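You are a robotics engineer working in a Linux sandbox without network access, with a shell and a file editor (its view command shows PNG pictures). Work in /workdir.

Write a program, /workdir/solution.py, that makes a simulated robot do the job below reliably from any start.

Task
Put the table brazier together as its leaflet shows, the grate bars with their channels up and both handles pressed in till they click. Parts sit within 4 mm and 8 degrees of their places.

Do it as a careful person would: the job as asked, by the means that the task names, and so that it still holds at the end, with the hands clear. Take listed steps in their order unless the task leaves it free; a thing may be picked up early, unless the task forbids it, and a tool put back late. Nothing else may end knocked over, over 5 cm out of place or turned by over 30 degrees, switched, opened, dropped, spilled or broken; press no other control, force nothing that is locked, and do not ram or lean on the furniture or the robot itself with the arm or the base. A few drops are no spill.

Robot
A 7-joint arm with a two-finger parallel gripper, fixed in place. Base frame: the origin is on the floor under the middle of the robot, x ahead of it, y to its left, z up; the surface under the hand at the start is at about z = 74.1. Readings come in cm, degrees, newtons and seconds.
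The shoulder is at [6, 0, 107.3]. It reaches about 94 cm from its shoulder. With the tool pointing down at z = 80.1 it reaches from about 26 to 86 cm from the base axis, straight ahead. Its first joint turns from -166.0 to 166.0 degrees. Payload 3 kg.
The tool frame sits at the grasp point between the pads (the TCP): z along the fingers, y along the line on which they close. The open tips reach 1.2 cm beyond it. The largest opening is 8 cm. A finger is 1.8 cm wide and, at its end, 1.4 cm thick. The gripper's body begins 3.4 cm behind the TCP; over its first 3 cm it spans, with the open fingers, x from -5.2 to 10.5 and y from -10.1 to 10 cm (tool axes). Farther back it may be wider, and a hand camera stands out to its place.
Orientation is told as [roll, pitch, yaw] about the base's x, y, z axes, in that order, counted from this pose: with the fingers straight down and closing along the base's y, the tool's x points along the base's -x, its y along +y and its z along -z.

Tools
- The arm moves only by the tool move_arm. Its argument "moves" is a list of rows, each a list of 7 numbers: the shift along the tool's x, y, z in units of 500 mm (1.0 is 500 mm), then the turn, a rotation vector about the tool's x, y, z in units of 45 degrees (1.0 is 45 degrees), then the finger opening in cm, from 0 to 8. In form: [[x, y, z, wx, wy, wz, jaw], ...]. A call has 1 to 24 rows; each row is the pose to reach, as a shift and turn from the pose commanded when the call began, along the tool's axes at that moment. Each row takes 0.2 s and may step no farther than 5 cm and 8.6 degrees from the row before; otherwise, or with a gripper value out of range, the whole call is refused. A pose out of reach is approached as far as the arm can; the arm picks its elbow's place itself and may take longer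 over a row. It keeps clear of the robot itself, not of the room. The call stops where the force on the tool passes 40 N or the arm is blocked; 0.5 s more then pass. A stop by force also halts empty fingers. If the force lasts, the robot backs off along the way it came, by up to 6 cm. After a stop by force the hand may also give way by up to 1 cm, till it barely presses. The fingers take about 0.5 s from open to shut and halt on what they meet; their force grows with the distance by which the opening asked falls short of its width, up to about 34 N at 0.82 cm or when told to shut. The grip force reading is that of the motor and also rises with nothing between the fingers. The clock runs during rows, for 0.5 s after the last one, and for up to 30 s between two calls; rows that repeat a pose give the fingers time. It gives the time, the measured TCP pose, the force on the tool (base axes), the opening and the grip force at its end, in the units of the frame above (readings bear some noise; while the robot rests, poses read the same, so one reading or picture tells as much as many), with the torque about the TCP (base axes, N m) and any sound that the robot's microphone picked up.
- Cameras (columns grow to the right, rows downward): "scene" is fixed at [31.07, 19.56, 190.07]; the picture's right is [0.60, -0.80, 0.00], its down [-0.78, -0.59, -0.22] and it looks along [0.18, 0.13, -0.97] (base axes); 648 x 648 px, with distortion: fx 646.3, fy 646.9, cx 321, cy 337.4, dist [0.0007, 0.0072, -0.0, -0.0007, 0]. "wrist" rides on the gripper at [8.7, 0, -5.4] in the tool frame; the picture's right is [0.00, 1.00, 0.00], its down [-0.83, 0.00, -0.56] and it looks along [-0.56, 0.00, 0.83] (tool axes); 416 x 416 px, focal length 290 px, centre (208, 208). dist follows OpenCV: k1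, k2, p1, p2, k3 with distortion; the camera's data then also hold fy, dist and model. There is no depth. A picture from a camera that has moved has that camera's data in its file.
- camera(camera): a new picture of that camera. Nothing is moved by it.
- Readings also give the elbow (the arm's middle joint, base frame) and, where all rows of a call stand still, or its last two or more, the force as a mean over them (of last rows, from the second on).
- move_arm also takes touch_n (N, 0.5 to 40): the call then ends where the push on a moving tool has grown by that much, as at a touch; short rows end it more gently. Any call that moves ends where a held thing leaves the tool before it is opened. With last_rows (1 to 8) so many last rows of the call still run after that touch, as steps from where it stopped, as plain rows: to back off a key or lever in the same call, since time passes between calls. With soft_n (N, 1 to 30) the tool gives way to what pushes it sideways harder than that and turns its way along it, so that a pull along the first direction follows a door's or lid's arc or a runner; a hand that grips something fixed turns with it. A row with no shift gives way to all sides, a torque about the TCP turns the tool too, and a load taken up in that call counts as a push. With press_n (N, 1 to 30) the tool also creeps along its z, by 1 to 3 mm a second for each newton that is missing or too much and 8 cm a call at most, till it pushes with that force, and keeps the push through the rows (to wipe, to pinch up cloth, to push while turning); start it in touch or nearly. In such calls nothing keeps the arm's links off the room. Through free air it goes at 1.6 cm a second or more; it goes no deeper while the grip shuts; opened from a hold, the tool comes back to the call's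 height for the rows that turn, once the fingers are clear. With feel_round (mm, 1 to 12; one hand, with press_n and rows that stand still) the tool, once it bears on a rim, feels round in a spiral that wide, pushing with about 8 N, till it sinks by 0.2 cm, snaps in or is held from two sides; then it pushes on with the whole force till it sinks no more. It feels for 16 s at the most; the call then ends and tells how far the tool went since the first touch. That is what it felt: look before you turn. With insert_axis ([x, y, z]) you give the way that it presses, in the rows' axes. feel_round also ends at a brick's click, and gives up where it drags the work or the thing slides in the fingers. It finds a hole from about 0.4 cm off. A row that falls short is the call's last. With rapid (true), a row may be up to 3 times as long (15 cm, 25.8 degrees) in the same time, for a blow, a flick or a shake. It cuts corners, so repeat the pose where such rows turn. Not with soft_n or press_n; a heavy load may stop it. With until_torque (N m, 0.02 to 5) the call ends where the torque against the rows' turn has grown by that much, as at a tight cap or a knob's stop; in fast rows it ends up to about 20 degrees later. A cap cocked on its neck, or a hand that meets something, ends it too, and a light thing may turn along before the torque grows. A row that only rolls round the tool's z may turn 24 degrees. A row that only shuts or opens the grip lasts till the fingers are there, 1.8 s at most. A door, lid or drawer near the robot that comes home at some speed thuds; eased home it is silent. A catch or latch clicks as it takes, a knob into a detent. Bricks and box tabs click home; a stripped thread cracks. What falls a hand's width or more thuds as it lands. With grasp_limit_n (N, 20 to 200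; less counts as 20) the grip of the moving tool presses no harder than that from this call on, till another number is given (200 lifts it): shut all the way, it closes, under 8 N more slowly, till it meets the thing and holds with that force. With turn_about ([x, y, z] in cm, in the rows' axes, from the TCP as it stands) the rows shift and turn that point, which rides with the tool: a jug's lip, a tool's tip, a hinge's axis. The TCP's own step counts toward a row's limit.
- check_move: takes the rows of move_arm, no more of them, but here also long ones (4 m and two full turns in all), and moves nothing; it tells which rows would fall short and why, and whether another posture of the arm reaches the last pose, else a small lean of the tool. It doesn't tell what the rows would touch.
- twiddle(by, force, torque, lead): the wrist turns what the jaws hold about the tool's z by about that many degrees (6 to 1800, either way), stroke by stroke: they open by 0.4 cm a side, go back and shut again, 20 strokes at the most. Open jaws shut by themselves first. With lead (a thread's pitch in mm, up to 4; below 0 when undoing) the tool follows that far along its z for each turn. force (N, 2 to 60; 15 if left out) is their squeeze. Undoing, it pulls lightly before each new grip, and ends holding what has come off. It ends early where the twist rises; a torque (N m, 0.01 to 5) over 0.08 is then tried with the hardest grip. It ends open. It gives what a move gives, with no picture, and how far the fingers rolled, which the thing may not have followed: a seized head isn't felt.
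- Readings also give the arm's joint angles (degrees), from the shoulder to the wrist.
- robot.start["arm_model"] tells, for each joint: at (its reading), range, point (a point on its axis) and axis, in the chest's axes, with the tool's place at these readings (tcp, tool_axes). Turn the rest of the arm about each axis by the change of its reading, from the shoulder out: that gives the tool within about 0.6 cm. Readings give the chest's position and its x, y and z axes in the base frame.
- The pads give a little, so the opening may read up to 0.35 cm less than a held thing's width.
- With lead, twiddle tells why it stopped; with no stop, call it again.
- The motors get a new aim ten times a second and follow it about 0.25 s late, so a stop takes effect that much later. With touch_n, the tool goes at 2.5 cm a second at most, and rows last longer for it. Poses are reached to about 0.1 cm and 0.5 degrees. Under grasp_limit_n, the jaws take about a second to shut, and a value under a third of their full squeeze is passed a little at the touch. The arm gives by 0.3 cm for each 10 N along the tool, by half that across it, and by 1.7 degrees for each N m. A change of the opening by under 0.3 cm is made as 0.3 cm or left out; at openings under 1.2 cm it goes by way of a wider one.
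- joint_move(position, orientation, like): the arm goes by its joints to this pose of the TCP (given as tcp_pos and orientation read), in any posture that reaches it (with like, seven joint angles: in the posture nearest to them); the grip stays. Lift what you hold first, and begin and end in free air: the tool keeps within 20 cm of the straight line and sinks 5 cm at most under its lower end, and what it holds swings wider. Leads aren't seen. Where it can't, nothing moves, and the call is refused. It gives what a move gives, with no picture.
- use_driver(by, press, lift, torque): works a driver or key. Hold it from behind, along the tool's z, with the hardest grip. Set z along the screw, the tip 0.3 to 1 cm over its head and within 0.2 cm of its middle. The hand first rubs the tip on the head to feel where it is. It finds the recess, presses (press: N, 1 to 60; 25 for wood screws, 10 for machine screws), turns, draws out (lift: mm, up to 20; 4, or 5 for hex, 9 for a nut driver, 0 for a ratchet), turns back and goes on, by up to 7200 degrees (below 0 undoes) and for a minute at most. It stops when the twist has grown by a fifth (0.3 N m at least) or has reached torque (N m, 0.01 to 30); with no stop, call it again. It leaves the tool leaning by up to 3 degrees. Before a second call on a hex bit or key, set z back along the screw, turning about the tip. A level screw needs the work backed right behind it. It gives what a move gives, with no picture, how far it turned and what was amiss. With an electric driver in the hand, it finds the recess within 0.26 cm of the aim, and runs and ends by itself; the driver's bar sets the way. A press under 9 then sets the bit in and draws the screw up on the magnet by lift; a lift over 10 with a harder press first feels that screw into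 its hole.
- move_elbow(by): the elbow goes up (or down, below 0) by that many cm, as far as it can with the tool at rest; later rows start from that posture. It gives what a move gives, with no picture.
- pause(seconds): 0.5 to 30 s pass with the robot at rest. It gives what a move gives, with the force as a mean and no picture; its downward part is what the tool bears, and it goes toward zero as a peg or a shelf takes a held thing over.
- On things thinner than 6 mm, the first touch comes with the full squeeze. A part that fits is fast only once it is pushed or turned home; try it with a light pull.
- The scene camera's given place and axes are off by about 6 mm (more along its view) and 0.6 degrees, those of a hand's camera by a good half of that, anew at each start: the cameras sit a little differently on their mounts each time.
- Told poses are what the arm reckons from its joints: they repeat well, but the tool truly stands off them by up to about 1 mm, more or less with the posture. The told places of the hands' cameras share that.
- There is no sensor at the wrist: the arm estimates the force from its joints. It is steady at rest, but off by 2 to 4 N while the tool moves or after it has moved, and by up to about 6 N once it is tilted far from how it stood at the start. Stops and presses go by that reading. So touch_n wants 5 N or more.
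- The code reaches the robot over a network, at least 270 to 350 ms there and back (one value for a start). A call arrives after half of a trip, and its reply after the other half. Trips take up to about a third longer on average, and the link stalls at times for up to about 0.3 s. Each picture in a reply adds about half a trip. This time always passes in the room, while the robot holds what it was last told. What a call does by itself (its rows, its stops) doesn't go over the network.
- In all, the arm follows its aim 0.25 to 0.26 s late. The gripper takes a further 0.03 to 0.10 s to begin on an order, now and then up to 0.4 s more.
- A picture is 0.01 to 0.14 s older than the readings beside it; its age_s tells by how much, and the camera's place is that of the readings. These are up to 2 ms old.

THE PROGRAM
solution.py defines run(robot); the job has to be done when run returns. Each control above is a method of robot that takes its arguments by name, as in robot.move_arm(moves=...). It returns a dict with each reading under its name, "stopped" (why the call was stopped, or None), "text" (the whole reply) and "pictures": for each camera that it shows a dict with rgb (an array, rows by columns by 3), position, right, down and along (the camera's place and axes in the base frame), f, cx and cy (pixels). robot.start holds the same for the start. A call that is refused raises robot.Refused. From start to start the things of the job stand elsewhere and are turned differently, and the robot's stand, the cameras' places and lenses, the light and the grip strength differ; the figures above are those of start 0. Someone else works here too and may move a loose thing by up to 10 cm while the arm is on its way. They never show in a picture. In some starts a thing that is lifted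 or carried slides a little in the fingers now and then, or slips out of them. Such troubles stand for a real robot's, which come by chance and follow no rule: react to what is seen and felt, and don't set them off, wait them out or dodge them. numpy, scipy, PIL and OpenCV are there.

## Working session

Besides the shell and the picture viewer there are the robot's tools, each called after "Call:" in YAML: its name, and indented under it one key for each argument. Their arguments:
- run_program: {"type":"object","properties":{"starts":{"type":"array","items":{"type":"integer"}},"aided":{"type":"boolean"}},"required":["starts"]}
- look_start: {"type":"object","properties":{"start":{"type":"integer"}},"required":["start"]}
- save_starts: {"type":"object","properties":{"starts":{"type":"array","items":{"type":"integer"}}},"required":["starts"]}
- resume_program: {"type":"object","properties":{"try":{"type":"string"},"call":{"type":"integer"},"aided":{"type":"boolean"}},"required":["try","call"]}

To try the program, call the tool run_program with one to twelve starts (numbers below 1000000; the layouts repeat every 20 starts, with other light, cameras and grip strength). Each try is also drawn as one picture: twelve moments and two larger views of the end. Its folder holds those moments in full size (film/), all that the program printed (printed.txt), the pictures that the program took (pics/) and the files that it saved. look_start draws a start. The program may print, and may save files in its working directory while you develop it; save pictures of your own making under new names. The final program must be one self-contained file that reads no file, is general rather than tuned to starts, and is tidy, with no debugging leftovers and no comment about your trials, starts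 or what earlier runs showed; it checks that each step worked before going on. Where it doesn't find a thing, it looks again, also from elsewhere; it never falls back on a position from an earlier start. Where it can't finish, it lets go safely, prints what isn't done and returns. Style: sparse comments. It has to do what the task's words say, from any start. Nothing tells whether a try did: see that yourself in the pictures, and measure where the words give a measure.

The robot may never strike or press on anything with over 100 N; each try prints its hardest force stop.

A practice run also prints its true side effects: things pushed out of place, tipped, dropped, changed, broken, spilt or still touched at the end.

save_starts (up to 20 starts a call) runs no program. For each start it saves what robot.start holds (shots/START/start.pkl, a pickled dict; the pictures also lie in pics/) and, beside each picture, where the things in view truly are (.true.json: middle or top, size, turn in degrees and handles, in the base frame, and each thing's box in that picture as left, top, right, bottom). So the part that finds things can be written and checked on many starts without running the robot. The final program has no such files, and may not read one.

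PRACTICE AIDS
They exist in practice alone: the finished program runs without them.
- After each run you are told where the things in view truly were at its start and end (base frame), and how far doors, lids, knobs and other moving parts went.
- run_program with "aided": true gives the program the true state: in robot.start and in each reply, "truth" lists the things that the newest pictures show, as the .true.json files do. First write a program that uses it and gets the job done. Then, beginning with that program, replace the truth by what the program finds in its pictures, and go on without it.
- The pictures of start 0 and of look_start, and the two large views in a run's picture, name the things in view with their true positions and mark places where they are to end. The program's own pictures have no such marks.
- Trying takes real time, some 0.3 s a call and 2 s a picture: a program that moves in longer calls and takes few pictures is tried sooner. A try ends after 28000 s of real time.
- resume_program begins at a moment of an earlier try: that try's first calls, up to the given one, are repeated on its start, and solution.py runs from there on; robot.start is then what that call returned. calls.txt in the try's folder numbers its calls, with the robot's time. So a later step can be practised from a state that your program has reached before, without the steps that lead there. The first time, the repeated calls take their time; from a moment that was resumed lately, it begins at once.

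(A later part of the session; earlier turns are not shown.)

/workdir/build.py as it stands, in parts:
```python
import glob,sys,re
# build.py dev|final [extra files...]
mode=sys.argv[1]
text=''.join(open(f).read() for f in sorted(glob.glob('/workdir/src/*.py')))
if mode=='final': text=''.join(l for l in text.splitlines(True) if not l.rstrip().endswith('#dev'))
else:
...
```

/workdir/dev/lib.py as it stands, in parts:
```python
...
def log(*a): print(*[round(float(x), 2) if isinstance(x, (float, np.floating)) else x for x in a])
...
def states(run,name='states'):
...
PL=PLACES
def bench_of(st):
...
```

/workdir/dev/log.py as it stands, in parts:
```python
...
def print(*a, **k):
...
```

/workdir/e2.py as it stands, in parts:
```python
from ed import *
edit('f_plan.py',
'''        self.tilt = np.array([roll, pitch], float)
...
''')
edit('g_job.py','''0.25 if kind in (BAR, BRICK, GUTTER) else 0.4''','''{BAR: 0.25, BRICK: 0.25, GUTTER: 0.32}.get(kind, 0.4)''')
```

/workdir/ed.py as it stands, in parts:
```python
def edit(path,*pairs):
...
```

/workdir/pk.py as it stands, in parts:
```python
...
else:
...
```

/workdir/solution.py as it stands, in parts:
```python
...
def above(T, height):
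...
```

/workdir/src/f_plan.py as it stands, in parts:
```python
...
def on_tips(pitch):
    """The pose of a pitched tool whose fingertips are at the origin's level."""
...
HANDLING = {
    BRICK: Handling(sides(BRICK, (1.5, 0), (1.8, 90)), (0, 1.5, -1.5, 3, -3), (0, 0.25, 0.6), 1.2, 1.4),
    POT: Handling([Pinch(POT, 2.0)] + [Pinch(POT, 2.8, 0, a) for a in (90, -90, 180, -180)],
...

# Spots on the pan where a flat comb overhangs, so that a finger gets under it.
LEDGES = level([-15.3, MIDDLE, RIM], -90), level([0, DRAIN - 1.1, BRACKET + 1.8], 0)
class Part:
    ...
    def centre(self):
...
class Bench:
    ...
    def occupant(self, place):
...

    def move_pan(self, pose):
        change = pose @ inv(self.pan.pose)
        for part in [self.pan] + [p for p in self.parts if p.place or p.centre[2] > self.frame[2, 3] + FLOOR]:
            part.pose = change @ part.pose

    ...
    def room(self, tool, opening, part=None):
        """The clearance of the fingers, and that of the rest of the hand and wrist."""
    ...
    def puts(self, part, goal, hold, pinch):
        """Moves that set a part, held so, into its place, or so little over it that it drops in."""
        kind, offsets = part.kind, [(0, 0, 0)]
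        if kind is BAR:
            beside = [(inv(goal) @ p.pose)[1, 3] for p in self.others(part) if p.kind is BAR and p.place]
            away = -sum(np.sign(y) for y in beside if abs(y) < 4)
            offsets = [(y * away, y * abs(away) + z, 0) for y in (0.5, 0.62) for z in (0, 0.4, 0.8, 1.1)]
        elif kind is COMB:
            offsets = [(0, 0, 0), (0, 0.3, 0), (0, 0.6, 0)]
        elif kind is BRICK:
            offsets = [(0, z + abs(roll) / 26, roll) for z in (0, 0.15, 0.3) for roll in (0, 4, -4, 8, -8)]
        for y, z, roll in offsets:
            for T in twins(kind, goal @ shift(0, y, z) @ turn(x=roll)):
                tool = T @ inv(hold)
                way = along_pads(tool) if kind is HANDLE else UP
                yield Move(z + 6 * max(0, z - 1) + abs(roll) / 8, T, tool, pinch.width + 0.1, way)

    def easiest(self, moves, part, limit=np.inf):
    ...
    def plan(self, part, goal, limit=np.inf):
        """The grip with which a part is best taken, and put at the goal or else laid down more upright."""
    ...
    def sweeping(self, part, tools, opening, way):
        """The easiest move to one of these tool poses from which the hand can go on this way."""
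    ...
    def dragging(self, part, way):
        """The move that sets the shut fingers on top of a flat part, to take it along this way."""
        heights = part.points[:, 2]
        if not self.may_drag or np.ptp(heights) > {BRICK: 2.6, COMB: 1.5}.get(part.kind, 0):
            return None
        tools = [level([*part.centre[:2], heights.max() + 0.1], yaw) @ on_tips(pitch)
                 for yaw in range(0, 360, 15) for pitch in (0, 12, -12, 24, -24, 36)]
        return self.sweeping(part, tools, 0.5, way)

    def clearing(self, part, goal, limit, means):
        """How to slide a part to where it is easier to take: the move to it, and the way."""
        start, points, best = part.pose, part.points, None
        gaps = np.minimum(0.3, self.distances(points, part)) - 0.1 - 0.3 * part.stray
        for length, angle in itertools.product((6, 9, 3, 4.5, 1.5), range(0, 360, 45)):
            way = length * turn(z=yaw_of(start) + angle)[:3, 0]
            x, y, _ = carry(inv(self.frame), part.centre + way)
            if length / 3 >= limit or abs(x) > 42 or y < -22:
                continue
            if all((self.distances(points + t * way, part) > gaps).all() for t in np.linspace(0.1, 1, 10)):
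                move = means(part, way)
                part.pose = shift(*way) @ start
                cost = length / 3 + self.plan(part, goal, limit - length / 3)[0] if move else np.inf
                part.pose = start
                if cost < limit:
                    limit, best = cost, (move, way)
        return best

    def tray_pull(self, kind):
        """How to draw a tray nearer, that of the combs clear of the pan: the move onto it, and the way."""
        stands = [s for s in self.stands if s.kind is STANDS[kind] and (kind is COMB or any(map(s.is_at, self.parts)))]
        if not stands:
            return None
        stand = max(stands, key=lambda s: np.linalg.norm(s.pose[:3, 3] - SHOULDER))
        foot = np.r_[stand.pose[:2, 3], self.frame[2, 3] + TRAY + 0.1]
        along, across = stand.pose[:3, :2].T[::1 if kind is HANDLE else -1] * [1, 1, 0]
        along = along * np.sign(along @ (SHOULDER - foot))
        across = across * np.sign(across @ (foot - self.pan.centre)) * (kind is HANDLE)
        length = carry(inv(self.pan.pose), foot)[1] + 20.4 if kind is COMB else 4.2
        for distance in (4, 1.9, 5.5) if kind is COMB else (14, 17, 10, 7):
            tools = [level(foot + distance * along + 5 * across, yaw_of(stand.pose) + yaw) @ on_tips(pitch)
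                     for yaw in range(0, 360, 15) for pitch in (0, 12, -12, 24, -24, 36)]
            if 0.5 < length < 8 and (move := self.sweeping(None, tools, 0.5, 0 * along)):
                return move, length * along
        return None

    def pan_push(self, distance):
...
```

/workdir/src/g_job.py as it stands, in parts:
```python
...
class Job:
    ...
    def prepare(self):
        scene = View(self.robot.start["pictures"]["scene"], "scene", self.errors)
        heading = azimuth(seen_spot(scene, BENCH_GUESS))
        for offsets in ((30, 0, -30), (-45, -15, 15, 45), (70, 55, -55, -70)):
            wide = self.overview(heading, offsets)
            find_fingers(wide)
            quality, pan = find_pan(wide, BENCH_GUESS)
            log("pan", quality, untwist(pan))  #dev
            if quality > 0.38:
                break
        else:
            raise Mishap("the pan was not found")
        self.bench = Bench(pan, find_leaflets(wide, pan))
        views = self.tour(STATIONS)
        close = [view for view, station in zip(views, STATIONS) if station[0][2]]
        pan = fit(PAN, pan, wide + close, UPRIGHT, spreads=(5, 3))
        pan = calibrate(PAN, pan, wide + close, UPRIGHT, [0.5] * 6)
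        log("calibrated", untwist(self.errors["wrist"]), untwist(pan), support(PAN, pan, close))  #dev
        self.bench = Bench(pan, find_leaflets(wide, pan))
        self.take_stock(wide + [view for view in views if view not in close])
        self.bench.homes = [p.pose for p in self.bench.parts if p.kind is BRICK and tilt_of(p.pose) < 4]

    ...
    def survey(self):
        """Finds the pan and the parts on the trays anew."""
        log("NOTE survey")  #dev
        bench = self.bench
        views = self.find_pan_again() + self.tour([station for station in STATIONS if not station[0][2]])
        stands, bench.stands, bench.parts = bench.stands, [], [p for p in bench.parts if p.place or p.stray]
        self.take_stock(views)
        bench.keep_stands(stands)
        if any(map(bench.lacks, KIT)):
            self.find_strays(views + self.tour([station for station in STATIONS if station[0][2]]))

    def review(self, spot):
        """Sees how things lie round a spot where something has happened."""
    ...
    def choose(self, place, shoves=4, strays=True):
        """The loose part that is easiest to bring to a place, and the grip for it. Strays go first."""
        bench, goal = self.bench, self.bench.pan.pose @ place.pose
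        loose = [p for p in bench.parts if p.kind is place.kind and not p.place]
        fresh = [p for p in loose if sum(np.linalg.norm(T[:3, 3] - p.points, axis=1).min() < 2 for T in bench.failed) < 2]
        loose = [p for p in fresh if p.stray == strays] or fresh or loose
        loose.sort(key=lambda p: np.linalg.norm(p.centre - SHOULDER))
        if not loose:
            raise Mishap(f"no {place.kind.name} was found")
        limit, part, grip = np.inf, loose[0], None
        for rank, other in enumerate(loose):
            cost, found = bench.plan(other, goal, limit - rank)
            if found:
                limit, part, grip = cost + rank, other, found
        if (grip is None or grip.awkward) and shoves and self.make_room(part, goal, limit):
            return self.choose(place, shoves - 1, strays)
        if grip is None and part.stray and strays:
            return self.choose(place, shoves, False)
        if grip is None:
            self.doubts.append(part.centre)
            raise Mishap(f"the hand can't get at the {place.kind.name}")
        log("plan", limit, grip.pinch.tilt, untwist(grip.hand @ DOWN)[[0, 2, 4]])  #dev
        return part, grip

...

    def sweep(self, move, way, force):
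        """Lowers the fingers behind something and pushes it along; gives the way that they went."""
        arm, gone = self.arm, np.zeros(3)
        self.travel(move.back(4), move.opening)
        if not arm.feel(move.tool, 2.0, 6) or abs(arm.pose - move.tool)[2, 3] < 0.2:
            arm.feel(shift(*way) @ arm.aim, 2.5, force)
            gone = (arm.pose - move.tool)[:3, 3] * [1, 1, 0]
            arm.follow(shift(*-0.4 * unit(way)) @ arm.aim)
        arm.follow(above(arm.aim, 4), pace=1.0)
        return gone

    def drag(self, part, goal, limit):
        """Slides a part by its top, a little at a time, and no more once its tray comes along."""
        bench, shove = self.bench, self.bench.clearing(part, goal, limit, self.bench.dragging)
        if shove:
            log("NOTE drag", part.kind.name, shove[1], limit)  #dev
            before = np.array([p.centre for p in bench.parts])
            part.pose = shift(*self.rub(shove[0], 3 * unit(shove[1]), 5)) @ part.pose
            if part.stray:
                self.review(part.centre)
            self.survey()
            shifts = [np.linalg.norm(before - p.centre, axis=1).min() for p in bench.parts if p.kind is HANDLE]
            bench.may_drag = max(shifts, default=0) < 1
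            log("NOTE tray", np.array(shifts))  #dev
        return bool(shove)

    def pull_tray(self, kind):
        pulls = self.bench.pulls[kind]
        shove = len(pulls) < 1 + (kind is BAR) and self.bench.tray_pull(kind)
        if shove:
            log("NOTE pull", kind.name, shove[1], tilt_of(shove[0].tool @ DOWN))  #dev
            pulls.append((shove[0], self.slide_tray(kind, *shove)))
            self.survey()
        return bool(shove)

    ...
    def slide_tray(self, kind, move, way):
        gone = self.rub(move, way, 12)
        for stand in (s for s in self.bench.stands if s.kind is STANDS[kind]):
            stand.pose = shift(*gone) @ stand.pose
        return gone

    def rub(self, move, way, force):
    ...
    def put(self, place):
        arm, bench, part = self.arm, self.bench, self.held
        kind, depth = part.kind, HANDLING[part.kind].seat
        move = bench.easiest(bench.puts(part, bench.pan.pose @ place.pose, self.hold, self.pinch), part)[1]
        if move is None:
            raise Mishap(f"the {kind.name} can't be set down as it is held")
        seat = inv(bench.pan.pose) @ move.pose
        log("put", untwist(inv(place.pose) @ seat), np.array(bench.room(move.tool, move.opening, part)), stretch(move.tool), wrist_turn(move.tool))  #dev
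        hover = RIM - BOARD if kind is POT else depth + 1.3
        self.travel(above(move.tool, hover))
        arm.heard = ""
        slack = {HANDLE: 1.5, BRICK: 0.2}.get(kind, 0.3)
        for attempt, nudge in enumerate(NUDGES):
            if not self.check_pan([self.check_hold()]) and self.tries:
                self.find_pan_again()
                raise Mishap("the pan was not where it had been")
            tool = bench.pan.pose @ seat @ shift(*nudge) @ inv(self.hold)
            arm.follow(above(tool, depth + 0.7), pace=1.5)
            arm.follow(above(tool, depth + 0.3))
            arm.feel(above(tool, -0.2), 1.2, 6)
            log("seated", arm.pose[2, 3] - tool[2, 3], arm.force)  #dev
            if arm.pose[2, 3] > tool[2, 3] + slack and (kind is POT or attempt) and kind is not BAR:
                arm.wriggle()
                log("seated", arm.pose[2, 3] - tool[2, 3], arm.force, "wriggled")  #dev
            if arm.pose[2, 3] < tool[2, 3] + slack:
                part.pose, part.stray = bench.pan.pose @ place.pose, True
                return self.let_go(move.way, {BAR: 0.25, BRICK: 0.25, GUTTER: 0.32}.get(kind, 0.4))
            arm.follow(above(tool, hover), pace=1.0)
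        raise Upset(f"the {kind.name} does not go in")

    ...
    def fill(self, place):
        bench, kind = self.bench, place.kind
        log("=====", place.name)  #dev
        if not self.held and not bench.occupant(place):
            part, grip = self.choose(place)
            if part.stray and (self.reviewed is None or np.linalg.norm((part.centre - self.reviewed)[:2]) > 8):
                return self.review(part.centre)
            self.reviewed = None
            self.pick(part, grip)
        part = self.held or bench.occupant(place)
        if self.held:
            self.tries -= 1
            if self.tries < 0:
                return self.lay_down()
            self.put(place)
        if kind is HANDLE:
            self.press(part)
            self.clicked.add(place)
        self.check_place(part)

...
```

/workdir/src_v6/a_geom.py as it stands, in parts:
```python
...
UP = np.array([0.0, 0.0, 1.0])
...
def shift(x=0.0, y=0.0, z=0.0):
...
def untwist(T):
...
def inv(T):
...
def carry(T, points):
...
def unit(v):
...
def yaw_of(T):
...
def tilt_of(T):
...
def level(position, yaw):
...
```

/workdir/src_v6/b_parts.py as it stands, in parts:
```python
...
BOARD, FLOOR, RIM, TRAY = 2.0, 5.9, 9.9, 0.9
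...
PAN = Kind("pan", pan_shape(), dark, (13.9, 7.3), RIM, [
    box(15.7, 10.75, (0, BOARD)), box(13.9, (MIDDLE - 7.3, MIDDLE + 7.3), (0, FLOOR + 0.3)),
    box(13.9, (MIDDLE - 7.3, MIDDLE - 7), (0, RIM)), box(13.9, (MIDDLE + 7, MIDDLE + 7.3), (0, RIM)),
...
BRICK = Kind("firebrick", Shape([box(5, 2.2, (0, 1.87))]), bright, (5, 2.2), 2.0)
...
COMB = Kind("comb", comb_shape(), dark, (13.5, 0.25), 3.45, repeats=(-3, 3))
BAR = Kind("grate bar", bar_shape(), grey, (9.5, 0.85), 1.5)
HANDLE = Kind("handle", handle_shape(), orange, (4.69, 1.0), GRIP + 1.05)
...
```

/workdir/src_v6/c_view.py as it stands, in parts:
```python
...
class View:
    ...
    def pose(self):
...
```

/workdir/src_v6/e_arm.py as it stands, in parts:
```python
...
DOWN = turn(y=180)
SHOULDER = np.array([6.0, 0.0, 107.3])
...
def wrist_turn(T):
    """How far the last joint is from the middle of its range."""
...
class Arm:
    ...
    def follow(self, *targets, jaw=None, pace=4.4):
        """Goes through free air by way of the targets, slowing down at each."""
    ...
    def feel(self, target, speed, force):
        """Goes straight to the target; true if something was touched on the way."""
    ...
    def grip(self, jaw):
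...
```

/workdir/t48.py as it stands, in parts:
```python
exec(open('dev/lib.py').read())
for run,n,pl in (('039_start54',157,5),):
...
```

View /workdir/v/a.png

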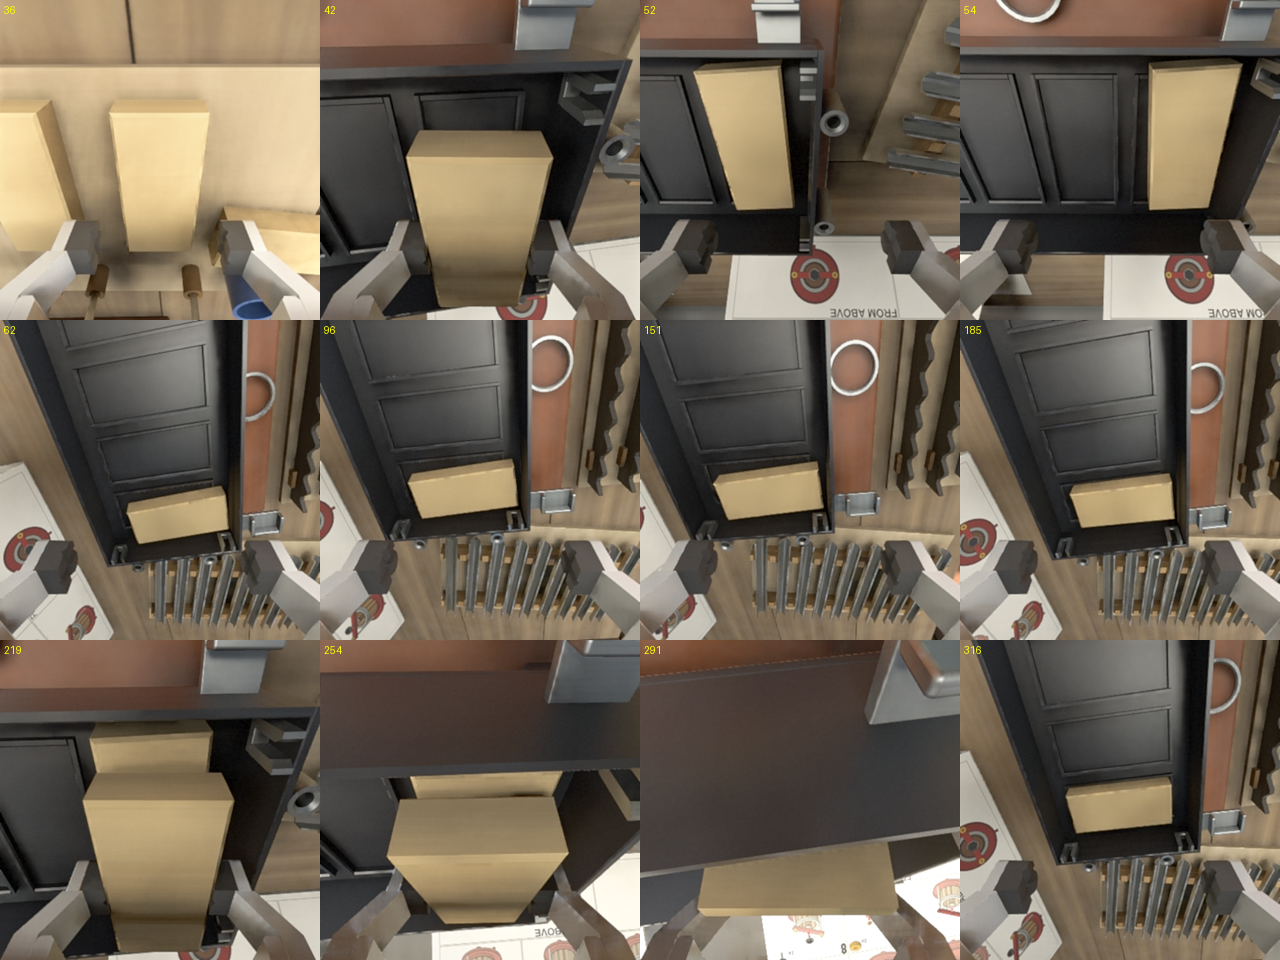

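```bash
cd /workdir && python3 pk.py 042_start104 | cut -c200-2200; echo; python3 pk.py 042_start105 | cut -c200-2200
```

```text
101 35:45,-18,89 37:49,-16,85 43:57,24,89 52:56,28,93 54:57,21,93 56:43,-30,89 58:47,-29,85 64:59,7,89 73:60,3,93 75:59,10,93 77:58,-27,89 79:62,-27,84 85:58,19,89 93:57,22,93 95:58,15,93 97:64,-15,89 99:65,-19,86 105:59,12,89 113:58,16,93 115:59,9,93 117:41,-20,91 119:38,-17,86 125:65,16,91 135:48,18,90 137:48,11,90 139:44,4,89 141:39,5,84 146:39,5,84 148:58,2,90 157:62,1,95 159:55,0,95 161:48,4,91 163:44,9,86 169:74,7,93 177:78,2,96 179:71,1,96 186:28,23,118 188:36,8,118 190:37,-8,118 192:53,-18,103 194:59,-15,101 196:41,13,103 198:51,45,101 200:44,46,103 202:55,35,101 204:48,9,103 206:63,-25,101 208:50,5,91 210:46,9,86 216:62,6,93 224:66,1,96 226:60,-0,96 228:39,38,90 230:43,39,85 236:57,3,93 244:56,-0,97 246:55,7,97 248:42,38,90 250:46,39,85 256:56,7,93 258:37,-8,118 260:36,8,118 262:28,22,118 263:28,22,118 265:56,7,93 273:56,3,97 275:55,10,97 277:46,38,90 279:49,39,85 285:56,10,94 293:54,12,97 295:55,6,97 297:49,38,90 299:53,40,85 305:56,13,94 313:54,16,97 315:55,9,97 317:52,39,90 319:56,40,85 325:55,16,93 333:54,18,97 335:55,11,97 337:56,39,90 339:60,40,85 345:55,19,93 353:53,21,97 355:54,14,97 357:59,39,90 359:63,40,85 365:54,22,94 373:53,24,97 375:54,17,97 377:63,39,90 379:66,40,85 385:54,25,93 393:52,27,97 395:53,20,97 397:66,39,90 399:69,40,84 404:69,40,84 406:53,27,92 408:28,23,118 410:36,9,118 412:37,-8,118 413:37,-8,118 415:53,27,92 423:52,30,97 425:53,23,97 431:43,-6,96 433:44,-10,91 439:56,30,97 452:56,33,100 454:57,26,100 456:55,-4,96 458:55,-10,91 464:60,0,97 477:61,-2,100 479:60,4,100

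,103 34:45,-39,89 36:49,-39,84 42:60,13,89 51:60,17,93 53:60,10,93 55:53,-39,89 57:57,-39,84 63:60,-4,89 72:60,-9,93 74:60,-2,93 76:60,-39,89 78:64,-38,84 84:60,7,89 92:60,11,93 94:60,4,93 96:70,-43,89 98:73,-44,84 104:60,1,89 112:60,5,93 114:60,-2,93 116:35,-18,90 118:34,-22,85 125:65,4,93 135:50,8,90 137:50,1,90 139:47,-10,89 141:42,-9,84 146:43,-9,84 148:58,-9,90 157:62,-10,94 159:55,-10,94 166:32,18,118 168:37,2,118 170:34,-14,118 172:50,-28,103 174:57,-26,101 180:43,4,102 182:57,34,101 184:50,36,103 186:59,24,101 188:49,-1,102 190:59,-36,101 192:48,-11,91 194:43,-6,86 201:38,15,98 203:34,2,98 205:42,2,102 207:40,-10,98 209:50,-7,99 211:44,-21,90 213:45,-12,90 215:48,-11,90 220:44,-6,85 222:75,-6,93 230:78,-11,96 232:71,-11,96 234:52,-11,91 236:47,0,86 242:63,-0,93 250:66,-11,96 252:59,-11,96 259:49,22,90 261:53,24,85 267:57,-8,93 275:56,-11,97 277:56,-4,97 279:53,23,90 281:56,25,85 287:57,-4,93 295:56,-8,97 297:56,-1,97 299:56,24,90 301:60,26,85 307:57,-1,94 315:56,-5,97 317:56,2,97 319:59,25,90 321:63,26,85 327:57,2,93 335:56,5,97 337:56,-2,97 339:63,25,90 341:66,27,85 347:57,5,93 355:56,8,97 357:56,1,97 359:66,26,90 361:70,28,85 367:57,8,93 375:56,11,97 377:56,4,97 379:69,27,90 381:73,28,85 387:57,11,93 395:56,14,97 397:56,7,97 399:73,27,90 401:76,29,85 406:76,29,85 408:57,14,93 416:56,17,97 418:56,10,97 420:76,28,90 422:77,29,85 427:78,30,85 429:57,17,94 437:56,20,97 439:56,13,97 441:48,-16,96 443:49,-21,91 448:49,-20,90 450:60,18,97 463:60,22,100 465:60,15,100 467:60,-15,96 469:60,-21,91 475:60,-11,97 488:60,-14,100 490:60,-7,100
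```

```bash
cd /workdir && python3 pk.py 042_start104 256 265 406 && cp v/a.png v/b.png && python3 pk.py 042_start105 194 205 211 213 215 220 && python3 -c "
from PIL import Image
a,b=Image.open('v/b.png'),Image.open('v/a.png');W=Image.new('RGB',(a.width,a.height+b.height));W.paste(a,(0,0));W.paste(b,(0,a.height));W.save('v/a.png')"; sed -n 192,222p runs/042_start105/calls.txt | tr '\n' ';'
```

```text
192 426.9 s camera;193 429.0 s move_arm;194 429.4 s camera;195 431.5 s move_arm;196 433.6 s move_arm;197 435.1 s move_arm;198 437.0 s move_arm;199 438.8 s move_arm;200 443.8 s move_arm;201 444.2 s camera;202 447.2 s move_arm;203 447.6 s camera;204 450.3 s move_arm;205 450.6 s camera;206 453.3 s move_arm;207 453.6 s camera;208 456.9 s move_arm;209 457.3 s camera;210 478.6 s move_arm;211 479.0 s camera;212 480.9 s move_arm;213 481.4 s camera;214 483.2 s move_arm;215 483.5 s camera;216 486.7 s move_arm;217 490.1 s move_arm;218 491.6 s move_arm;219 493.9 s move_arm;220 494.2 s camera;221 498.3 s move_arm;222 498.7 s camera;
```

View /workdir/v/a.png

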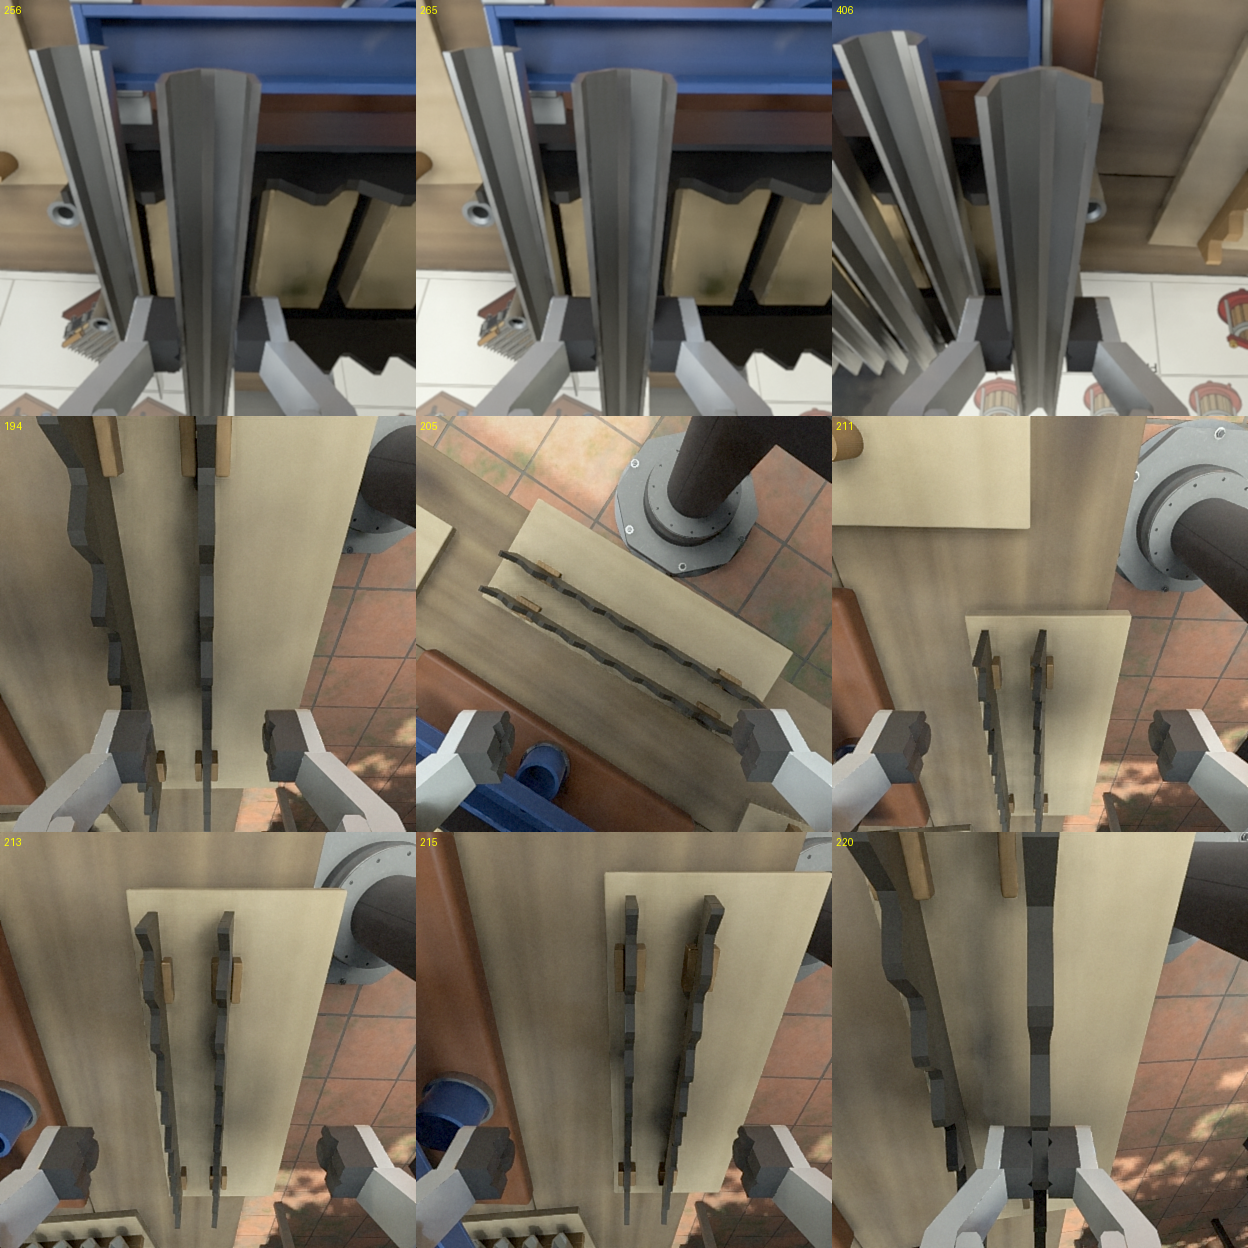

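```bash
cd /workdir && export OMP_NUM_THREADS=1 && grep -n "def overlap" -A8 src/*.py && cat > e3.py <<'E'
from ed import *
edit('b_parts.py','(0, FLOOR + 0.3)','(0, FLOOR + 0.5)')
edit('f_plan.py',
'(0, 1.5, -1.5, 3, -3), (0, 0.25, 0.6)','(0, 1.5, -1.5, 3, -3), (0, 0.3, 0.6)',
'for z in (0, 0.15, 0.3) for roll','for z in (0.15, 0.3, 0.45) for roll',
'''        across = across * np.sign(across @ (foot - self.pan.centre)) * (kind is HANDLE)
        length = carry(inv(self.pan.pose), foot)[1] + 20.4 if kind is COMB else 4.2
        for distance in (4, 1.9, 5.5) if kind is COMB else (14, 17, 10, 7):
            tools = [level(foot + distance * along + 5 * across, yaw_of(stand.pose) + yaw) @ on_tips(pitch)
                     for yaw in range(0, 360, 15) for pitch in (0, 12, -12, 24, -24, 36)]
            if 0.5 < length < 8 and (move := self.sweeping(None, tools, 0.5, 0 * along)):
                return move, length * along
        return None
''','''        outward = across * np.sign(across @ (foot - self.pan.centre))
        length = carry(inv(self.pan.pose), foot)[1] + 20.4 if kind is COMB else 4.2
        for spot in TRAY_HOLDS[kind]:
            tools = [level(foot + spot @ np.array([along, outward, UP]), yaw_of(stand.pose) + yaw) @ on_tips(pitch)
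                     for yaw in range(-90, 270, 180 if kind is BAR else 15) for pitch in (0, 12, -12, 24, -24, 36)]
            if 0.5 < length < 8 and (move := self.sweeping(None, tools, 3.2 if kind is BAR else 0.5, 0 * along)):
                return move, length * along
        return None
''',
'''# Spots on the pan where''','''# Where a tray is drawn, seen from its farthest stand (nearer, outward, up): the rack by a rail, others by their top.
TRAY_HOLDS = {COMB: [(d, 0, 0) for d in (4, 1.9, 5.5)], HANDLE: [(d, 5, 0) for d in (14, 17, 10, 7)],
              BAR: [(d, side, 0.4) for side in (-6, 6) for d in (18.7, 15.3, 22.1)]}

# Spots on the pan where''',
'''    def move_pan(self, pose):''','''    def candidates(self, place, strays):
        """The loose parts for a place: one that lies in its way, or else those not missed too often."""
        loose = [p for p in self.parts if p.kind is place.kind and not p.place]
        goal, misses = Part(place.kind, self.pan.pose @ place.pose), [T[:3, 3] for T in self.failed]
        blocking = [p for p in loose if p.centre[2] > goal.centre[2] - 0.5 and (
            abs(carry(inv(goal.pose), p.points)[:, :2]) < place.kind.half).all(1).any()]
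        fresh = [p for p in loose if sum(np.linalg.norm(spot - p.points, axis=1).min() < 2 for spot in misses) < 2]
        loose = blocking or [p for p in fresh if p.stray == strays] or fresh or loose
        return sorted(loose, key=lambda p: np.linalg.norm(p.centre - SHOULDER))

    def move_pan(self, pose):''',
'''    def clearing(self, part, goal, limit, means):''','''    def homing(self, part, goal):
        """How to slide a brick that lies on the edge of its bay into it: the move to it, and the way."""
        way = (goal[:3, 3] - part.centre) * [1, 1, 0]
        if part.kind is not BRICK or np.linalg.norm(way) > 1.6 or abs(part.pose[:3, 0] @ goal[:3, 0]) < 0.985:
            return None
        move = self.dragging(part, way)
        return move and (move, way + 0.5 * unit(way))

    def clearing(self, part, goal, limit, means):''',
'{BRICK: 2.6, COMB: 1.5}','{BRICK: 3, COMB: 1.5}',
'''        if not self.may_drag or np.ptp(heights)''','''        if np.ptp(heights)''')
edit('g_job.py',
'''        loose = [p for p in bench.parts if p.kind is place.kind and not p.place]
        fresh = [p for p in loose if sum(np.linalg.norm(T[:3, 3] - p.points, axis=1).min() < 2 for T in bench.failed) < 2]
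        loose = [p for p in fresh if p.stray == strays] or fresh or loose
        loose.sort(key=lambda p: np.linalg.norm(p.centre - SHOULDER))
''','''        loose = bench.candidates(place, strays)
''',
'''        bench, shove = self.bench, self.bench.clearing(part, goal, limit, self.bench.dragging)
        if shove:
''','''        bench = self.bench
        shove = bench.may_drag and bench.clearing(part, goal, limit, bench.dragging)
        if shove:
''',
'''    def pull_tray(self, kind):''','''    def slide_home(self, place):
        """Slides a brick that has just missed its bay into it; false if there is none."""
        bench = self.bench
        for part in bench.candidates(place, True):
            if shove := bench.homing(part, bench.pan.pose @ place.pose):
                log("NOTE home", shove[1], tilt_of(part.pose), tilt_of(shove[0].tool @ DOWN))  #dev
                bench.failed.append(shove[0].tool)
                self.rub(*shove, 5)
                self.review(part.centre)
                return True
        return False

    def pull_tray(self, kind):''',
'''        if not self.held and not bench.occupant(place):
''','''        if not self.held and not bench.occupant(place):
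            if self.slide_home(place):
                return
''',
'''    def sweep(self, move, way, force):
        """Lowers the fingers behind something and pushes it along; gives the way that they went."""
''','''    def sweep(self, move, way, force, pinching=False):
        """Lowers the fingers behind or round something and moves it along; gives the way that they went."""
''',
'''            arm.feel(shift(*way) @ arm.aim, 2.5, force)
            gone = (arm.pose - move.tool)[:3, 3] * [1, 1, 0]
            arm.follow(shift(*-0.4 * unit(way)) @ arm.aim)
''','''            if pinching:
                arm.grip(0)
            arm.feel(shift(*way) @ arm.aim, 2.5, force)
            gone = (arm.pose - move.tool)[:3, 3] * [1, 1, 0]
            if pinching:
                arm.grip(move.opening)
            arm.follow(shift(*-0.4 * unit(way)) @ arm.aim)
''',
'''        gone = self.rub(move, way, 12)
''','''        gone = self.sweep(move, way, 25, pinching=True) if kind is BAR else self.rub(move, way, 12)
''')
E
python3 e3.py && cat > t51.py <<'E'
exec(open('dev/lib.py').read())
for run in ('043_start100','043_start101','043_start104','037_start86','037_start94'):
    S=states(run);out=[]
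    for k in range(4):
        b=bench_of(next(s for s in S if sum(p[2] is not None for p in s['parts'])==k));goal=b.pan.pose@PL[k].pose
        best=min(((*b.plan(p,goal,14),p) for p in b.candidates(PL[k],True)),key=first);c,g,p=best
        if g is None: out.append('none');continue
        m=b.easiest(b.puts(p,goal,g.hold,g.pinch),p)[1];u=untwist(inv(goal)@m.pose)
        out.append(f"{c:.1f} bite {g.bite:.1f} z {u[2]:.2f} tilt {tilt_of(m.pose):.0f} room {b.room(m.tool,m.opening,p)[0]:.2f}")
    b=bench_of(next(s for s in S if sum(p[2] is not None for p in s['parts'])==15));m,w=b.tray_pull(BAR)
    b=bench_of(next(s for s in S if sum(p[2] is not None for p in s['parts'])==6));m2,w2=b.tray_pull(COMB);b.tray_pull(HANDLE)
    print(run,out,carry(inv(b.pan.pose),m.tool[:3,3]),round(tilt_of(m.tool@DOWN)),round(wrist_turn(m.tool)),w2)
E
python3 t51.py
```

```text
src/d_find.py:31:def overlap(a, A, b, B):
src/d_find.py-32-    """The share of one part's middle line that lies inside another part's footprint."""
src/d_find.py-33-    line = carry(inv(B) @ A, np.linspace(-1, 1, 15)[:, None] * [a.half[0], 0, 0])
src/d_find.py-34-    return (abs(line[:, :2]) < np.add(b.half, 0.5)).all(1).mean()
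src/d_find.py-35-
src/d_find.py-36-
src/d_find.py-37-def find_parts(kind, views, frame, count, screens, wanted):
src/d_find.py-38-    """Poses of a kind of part standing about on the frame's plane, each with how clear it is."""
src/d_find.py-39-    lift = kind.height - min(1.0, kind.height / 2)
043_start100 ['3.3 bite 1.5 z 0.60 tilt 4 room 0.14', '3.3 bite 1.5 z 0.60 tilt 4 room 0.14', '1.0 bite 1.5 z 0.45 tilt 0 room 0.27', '5.2 bite 1.2 z 0.15 tilt 0 room 0.27'] [-25.87 -10.29   2.6 ] 0 -55 [-4.1  -3.36 -0.  ]
043_start101 ['3.1 bite 1.5 z 0.60 tilt 4 room 0.14', '3.1 bite 1.5 z 0.60 tilt 4 room 0.14', '3.2 bite 1.5 z 0.45 tilt 0 room 0.27', '5.2 bite 1.5 z 0.45 tilt 0 room 0.27'] [-27.69 -13.09   2.6 ] 0 83 [-6.03  0.36 -0.  ]
043_start104 ['3.2 bite 1.5 z 0.60 tilt 4 room 0.14', '3.2 bite 1.5 z 0.60 tilt 4 room 0.14', '0.9 bite 1.5 z 0.45 tilt 0 room 0.27', '1.7 bite 1.5 z 0.45 tilt 0 room 0.27'] [-29.53  -9.54   2.6 ] 0 -87 [-2.24 -0.4  -0.  ]
037_start86 ['3.1 bite 1.5 z 0.60 tilt 4 room 0.14', '3.1 bite 1.5 z 0.60 tilt 4 room 0.14', '0.8 bite 1.5 z 0.45 tilt 0 room 0.27', '0.8 bite 1.5 z 0.45 tilt 0 room 0.27'] [-23.25 -11.78   2.6 ] 0 -81 [-4.31  0.22 -0.  ]
037_start94 ['3.1 bite 1.5 z 0.60 tilt 4 room 0.14', '3.1 bite 1.5 z 0.60 tilt 4 room 0.14', '0.8 bite 1.5 z 0.45 tilt 0 room 0.27', '0.8 bite 1.5 z 0.45 tilt 0 room 0.27'] [-27.74 -15.76   2.6 ] 0 85 [-3.97 -0.15 -0.  ]
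```

```bash
cd /workdir && export OMP_NUM_THREADS=1 && python3 - <<'E'
from ed import *
edit('f_plan.py','(0, 1.5, -1.5, 3, -3), (0, 0.3, 0.6)','(0, 1.5, -1.5, 3, -3), (0, 0.25, 0.6)','for z in (0.15, 0.3, 0.45) for roll','for z in (0, 0.15, 0.3) for roll')
E
python3 t51.py; grep -h -A12 "===== firebrick [34]" runs/043*/log.txt runs/037*/log.txt >/dev/null; for k in 1 2 3 4; do for f in runs/043*/log.txt runs/037*/log.txt; do sed -n "/===== firebrick $k/,/^placed/p" $f | grep -m2 "^put\|^seated" | sed 's/  */ /g; s/\[ /[/g' | awk '/^put/{printf "z%s r%s ", $4,$5} /^seated/{printf "s%s | ", $2}'; done; echo; done
```

```text
043_start100 ['4.1 bite 1.5 z 0.45 tilt 4 room 0.05', '4.1 bite 1.5 z 0.45 tilt 4 room 0.05', '1.8 bite 1.5 z 0.30 tilt 0 room 0.17', '5.0 bite 1.2 z 0.15 tilt 0 room 0.27'] [-25.87 -10.29   2.6 ] 0 -55 [-4.1  -3.36 -0.  ]
043_start101 ['3.9 bite 1.5 z 0.45 tilt 4 room 0.05', '3.9 bite 1.5 z 0.45 tilt 4 room 0.05', '4.0 bite 1.5 z 0.30 tilt 0 room 0.17', '6.3 bite 1.2 z 0.30 tilt 0 room 0.27'] [-27.69 -13.09   2.6 ] 0 83 [-6.03  0.36 -0.  ]
043_start104 ['4.0 bite 1.5 z 0.45 tilt 4 room 0.05', '4.0 bite 1.5 z 0.45 tilt 4 room 0.05', '1.7 bite 1.5 z 0.30 tilt 0 room 0.17', '2.5 bite 1.5 z 0.30 tilt 0 room 0.17'] [-29.53  -9.54   2.6 ] 0 -87 [-2.24 -0.4  -0.  ]
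037_start86 ['3.9 bite 1.5 z 0.45 tilt 4 room 0.05', '3.9 bite 1.5 z 0.45 tilt 4 room 0.05', '1.6 bite 1.5 z 0.30 tilt 0 room 0.17', '1.6 bite 1.5 z 0.30 tilt 0 room 0.17'] [-23.25 -11.78   2.6 ] 0 -81 [-4.31  0.22 -0.  ]
037_start94 ['3.9 bite 1.5 z 0.45 tilt 4 room 0.05', '3.9 bite 1.5 z 0.45 tilt 4 room 0.05', '1.6 bite 1.5 z 0.30 tilt 0 room 0.17', '1.6 bite 1.5 z 0.30 tilt 0 room 0.17'] [-27.74 -15.76   2.6 ] 0 85 [-3.97 -0.15 -0.  ]
z0.46 r8. s-0.01 | z0.45 r4. s-0.1 | z0.46 r8. s0.01 | z0.46 r8. s0.02 | z0.61 r8. s0.35 | z0.61 r8. s-0.16 | z0.61 r8. s-0.16 | z0.61 r8. s-0.04 | z0.45 r4. s-0.17 | z0.61 r8. s-0.16 | z0.45 r4. s-0.24 | z0.61 r8. s-0.19 | 
z0.45 r-4. s-0.17 | z0.61 r-8. s-0.18 | z0.61 r-8. s-0.14 | z0.61 r-8. s-0.1 | z0.46 r-8. s-0.09 | z0.61 r-8. s-0.1 | z0.61 r-8. s-0.03 | z0.61 r-8. s-0.14 | z0.61 r-8. s-0.1 | z0.61 r-8. s-0.18 | z0.61 r-8. s-0.2 | z0.45 r-4. s-0.21 | 
z0.3 r0. s-0.09 | z0.3 r0. s-0.05 | z0.15 r0. s0.06 | z0.3 r0. s-0.23 | z0.15 r0. s-0.01 | z0.3 r-0. s-0.08 | z0.3 r-0. s-0.06 | z0.3 r-0. s-0.06 | z0.3 r-0. s0.03 | z-0. r0. s0.11 | z0.3 r0. s-0.08 | z0.3 r0. s-0.08 | 
z0. r0. s0.12 | z0.3 r0. s-0.08 | z0.3 r-0. s-0.04 | z0.3 r-0. s-0.12 | z0.3 r0. s-0.02 | z0.3 r0. s-0.03 | z0.3 r-0. s-0.02 | z0.3 r0. s0.07 | z0.3 r-0. s-0.06 | z0.3 r-0. s-0.11 | z0.15 r0. s0.04 | z0.15 r0. s0.05 | 
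```

```bash
cd /workdir && export OMP_NUM_THREADS=1 && python3 - <<'E'
from ed import *
edit('f_plan.py','(1.5, 0), (1.8, 90)), (0, 1.5, -1.5, 3, -3), (0, 0.25, 0.6)','(1.25, 0), (1.8, 90)), (0, 1.5, -1.5, 3, -3), (0, 0.35)')
edit('g_job.py','arm.feel(above(tool, -0.2), 1.2, 6)','arm.feel(above(tool, -0.1 if kind is BRICK else -0.2), 1.2, 6)')
E
python3 t51.py; python3 build.py dev && echo "del PLACES[4:]" >> solution.py
```

```text
043_start100 ['2.9 bite 1.2 z 0.45 tilt 4 room 0.17', '2.9 bite 1.2 z 0.45 tilt 4 room 0.17', '0.7 bite 1.2 z 0.15 tilt 0 room 0.27', '3.7 bite 1.2 z 0.15 tilt 0 room 0.27'] [-25.87 -10.29   2.6 ] 0 -55 [-4.1  -3.36 -0.  ]
043_start101 ['2.7 bite 1.2 z 0.45 tilt 4 room 0.17', '2.7 bite 1.2 z 0.45 tilt 4 room 0.17', '2.9 bite 1.2 z 0.15 tilt 0 room 0.27', '5.1 bite 1.2 z 0.30 tilt 0 room 0.27'] [-27.69 -13.09   2.6 ] 0 83 [-6.03  0.36 -0.  ]
043_start104 ['2.8 bite 1.2 z 0.45 tilt 4 room 0.17', '2.8 bite 1.2 z 0.45 tilt 4 room 0.17', '0.6 bite 1.2 z 0.15 tilt 0 room 0.27', '1.4 bite 1.2 z 0.15 tilt 0 room 0.27'] [-29.53  -9.54   2.6 ] 0 -87 [-2.24 -0.4  -0.  ]
037_start86 ['2.7 bite 1.2 z 0.45 tilt 4 room 0.17', '2.7 bite 1.2 z 0.45 tilt 4 room 0.17', '0.5 bite 1.2 z 0.15 tilt 0 room 0.27', '0.5 bite 1.2 z 0.15 tilt 0 room 0.27'] [-23.25 -11.78   2.6 ] 0 -81 [-4.31  0.22 -0.  ]
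037_start94 ['2.7 bite 1.2 z 0.45 tilt 4 room 0.17', '2.7 bite 1.2 z 0.45 tilt 4 room 0.17', '0.5 bite 1.2 z 0.15 tilt 0 room 0.27', '0.5 bite 1.2 z 0.15 tilt 0 room 0.27'] [-27.74 -15.76   2.6 ] 0 85 [-3.97 -0.15 -0.  ]
2276 lines
```

Call:
resume_program:
  try: "042_start101"
  call: 56
  aided: true

```text
start 101: the program ran to its end; ended at 122 s after 0 calls; force stops 1, the hardest at 40 N; side effects: none; picture: runs/044_start101/film.png
truly, at the start (base frame, cm): brazier pan middle [73.6, 15.1, 78.7], turned -94.0 degrees; grate bar middle [55.8, 51.7, 76.6], turned -14.0 degrees; grate bar middle [59.1, 50.9, 76.6], turned -14.0 degrees; grate bar middle [62.4, 50.0, 76.6], turned -14.0 degrees; grate bar middle [65.7, 49.2, 76.6], turned -14.0 degrees; grate bar middle [69.0, 48.4, 76.6], turned -14.0 degrees; grate bar middle [72.3, 47.5, 76.6], turned -14.0 degrees; grate bar middle [75.6, 46.7, 76.6], turned -14.0 degrees; grate bar middle [78.9, 45.9, 76.6], turned -14.0 degrees; grate bar middle [82.2, 45.0, 76.6], turned -14.0 degrees; grate comb middle [55.6, 17.4, 76.3], turned -93.0 degrees; grate comb middle [59.4, 17.2, 76.3], turned -93.0 degrees; grease gutter middle [51.2, 17.7, 75.5], turned -93.0 degrees; small firebrick middle [52.1, -15.3, 75.6], turned -104.0 degrees; small firebrick middle [60.5, -21.6, 75.6], turned -7.0 degrees; small firebrick middle [68.0, -22.5, 75.6], turned -7.0 degrees
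truly, at the end (base frame, cm): brazier pan middle [73.6, 15.0, 78.7], turned -94.0 degrees; grate bar middle [55.8, 51.7, 76.6], turned -14.0 degrees; grate bar middle [59.1, 50.9, 76.6], turned -14.0 degrees; grate bar middle [62.4, 50.0, 76.6], turned -14.0 degrees; grate bar middle [65.7, 49.2, 76.6], turned -14.0 degrees; grate bar middle [69.0, 48.4, 76.6], turned -14.0 degrees; grate bar middle [72.3, 47.5, 76.6], turned -14.0 degrees; grate bar middle [75.6, 46.7, 76.6], turned -14.0 degrees; grate bar middle [78.9, 45.9, 76.6], turned -14.0 degrees; grate bar middle [82.2, 45.0, 76.6], turned -14.0 degrees; grate comb middle [55.6, 17.4, 76.3], turned -93.0 degrees; grate comb middle [59.4, 17.2, 76.3], turned -93.0 degrees; grease gutter middle [51.2, 17.7, 75.5], turned -93.0 degrees; small firebrick middle [52.1, -15.3, 75.6], turned -104.0 degrees; small firebrick middle [75.4, 24.9, 81.1], turned -91.0 degrees; small firebrick middle [68.0, -22.5, 75.6], turned -7.0 degrees
CRASH KeyError('scene')
```

```bash
cd /workdir && python3 - <<'E'
from ed import *
edit('g_job.py','self.robot.start["pictures"]["scene"]','self.robot.camera(camera="scene")["pictures"]["scene"]')
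E
cat dev/log.py | head -60; python3 build.py dev && echo "del PLACES[4:]" >> solution.py
```

```text
import pickle, time
np.set_printoptions(precision=2, suppress=True, linewidth=220)
def log(*a):
    with open("log.txt", "a") as f:
        print(*[round(float(x), 2) if isinstance(x, (float, np.floating)) else x for x in a], file=f)
def log_move(arm, n, miss, options):
    r = arm.reading
    extra = {k: r[k] for k in r if k not in ("text", "time", "tcp_pos", "orientation", "force", "torque", "opening", "grip_force", "joint angles", "elbow", "chest position", "chest axes", "mean force", "truth", "pictures", "stopped") and "joints allow" not in k}
    log("   mv#%d t%.1f n%d" % (SPY["spy"].n, r["time"], n), np.array(r["tcp_pos"]), np.array(r["orientation"]), "miss", miss, "F", arm.force.round(1), "M", np.array(r["torque"]), "jaw", arm.jaw, r["opening"], r["grip_force"], "q", np.array(r["joint angles"]).round().astype(int), "el", round(r["elbow"][2]), options or "", (r["stopped"] or "")[:70], str({k: v for k, v in extra.items() if not k.startswith("stopped in")} or ""))
SPY = {"truths": {}}
class Spy:
    def __init__(s, robot):
        s.r = robot; s.start = robot.start; s.Refused = robot.Refused; s.n = 0; s.truth = robot.start.get("truth"); SPY["spy"] = s; s.last = None
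    def __getattr__(s, name):
        def call(**k):
            s.n += 1
            r = getattr(s.r, name)(**k)
            if r.get("truth"): s.truth = SPY.setdefault("truths", {})[s.n] = r["truth"]
            for c, p in (r.get("pictures") or {}).items(): SPY[tuple(np.round(p["position"], 2))] = s.n
            return r
        return call
def number(v): return SPY.get(tuple(np.round(v.told[:3, 3], 2)), 0)
def log_fit(tag, part, before, views, screens, quality):
    spy = SPY["spy"]; c = carry(part.pose, [0, 0, part.kind.height / 2])
    tr = [t for t in spy.truth or [] if part.kind.name.split()[-1] in t["name"]]
    t = min(tr, key=lambda t: np.linalg.norm(c - t["centre"])) if tr else None
    log(" #%d" % spy.n, tag, part.kind.name, "moved", untwist(inv(before) @ part.pose), "support", quality,
        *(("err", part.pose[:3, :3].T @ (c - t["centre"]), "tilt", tilt_of(part.pose), t["tilt"]) if t else ()))
    with open("fits.pkl", "ab") as f:
        names = {id(k.shape): k.name for k in (PAN, *KIT, *STANDS.values())}
        pickle.dump(dict(n=spy.n, tag=tag, kind=part.kind.name, before=before, pose=part.pose, views=[(number(v), v.opening) for v in views], errors=dict(views[0].errors), screens=[(names[id(s)], T) for s, T in screens], truth=t), f)
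def log_truth(job):
    tr = SPY["spy"].truth
    if tr:
        P = inv(job.bench.pan.pose)
        log("TRUTH", *["%s%s t%d" % (t["name"].split()[-1], carry(P, t["centre"]), t["tilt"]) for t in tr if abs(carry(P, t["centre"])[0]) < 16 and abs(carry(P, t["centre"])[1]) < 11])
RESUME = None
def log_review(job, spot, views):
    log("NOTE review")
    save_state(job, "reviews.pkl", spot=spot, views=[(number(v), v.opening) for v in views], truths=[SPY["truths"].get(number(v)) for v in views])
def save_state(job, name="states.pkl", **more):
    b = job.bench
    with open(name, "ab") as f:
        pickle.dump(dict(**more, set_back=b.set_back, pulls={k.name: [(m.tool, g) for m, g in v] for k, v in b.pulls.items()}, doubts=job.doubts, tries=job.tries, homes=[("firebrick", T) for T in b.homes], clicked=[p.name for p in job.clicked], n=SPY["spy"].n, errors=job.errors, frame=b.frame, pan=b.pan.pose, leaflets=b.leaflets, rails=[(p.kind.name, p.pose) for p in b.stands], jaw=job.arm.jaw, hold=job.hold, held=job.held and (b.parts.index(job.held), HANDLING[job.held.kind].pinches.index(job.pinch)),
                         parts=[(p.kind.name, p.pose, p.place and p.place.name, p.stray) for p in b.parts]), f)
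def restore(job):
    if not RESUME: return False
    import base64
    st = pickle.loads(base64.b64decode(RESUME)); K = {k.name: k for k in (*KIT, *STANDS.values())}
    SPY["spy"].n = st["n"]; job.errors.update(st["errors"]); b = job.bench = Bench(st["frame"], st["leaflets"]); b.pan.pose = st["pan"]
    b.stands = [Part(K[n], T) for n, T in st["rails"]]; job.arm.jaw = st["jaw"]
    for n, T, place, *more in st["parts"]:
        b.parts.append(Part(K[n], T, *more)); b.parts[-1].place = next((p for p in PLACES if p.name == place), None)
    job.doubts = st.get("doubts", [] if st.get("doubt") is None else [st["doubt"]]); job.tries = st.get("tries", 2); b.homes = [T for n, T in st["homes"] if n == "firebrick"]; job.clicked = {p for p in PLACES if p.name in st.get("clicked", ())}
    b.set_back = st.get("set_back", 0.0)
    for n, v in st.get("pulls", {}).items(): b.pulls[K[n]] = [(Move(0, None, T, 0.5), g) for T, g in v]
    if st["held"]: job.held = b.parts[st["held"][0]]; job.pinch = HANDLING[job.held.kind].pinches[st["held"][1]]; job.hold = st["hold"]
    return True
2276 lines
```

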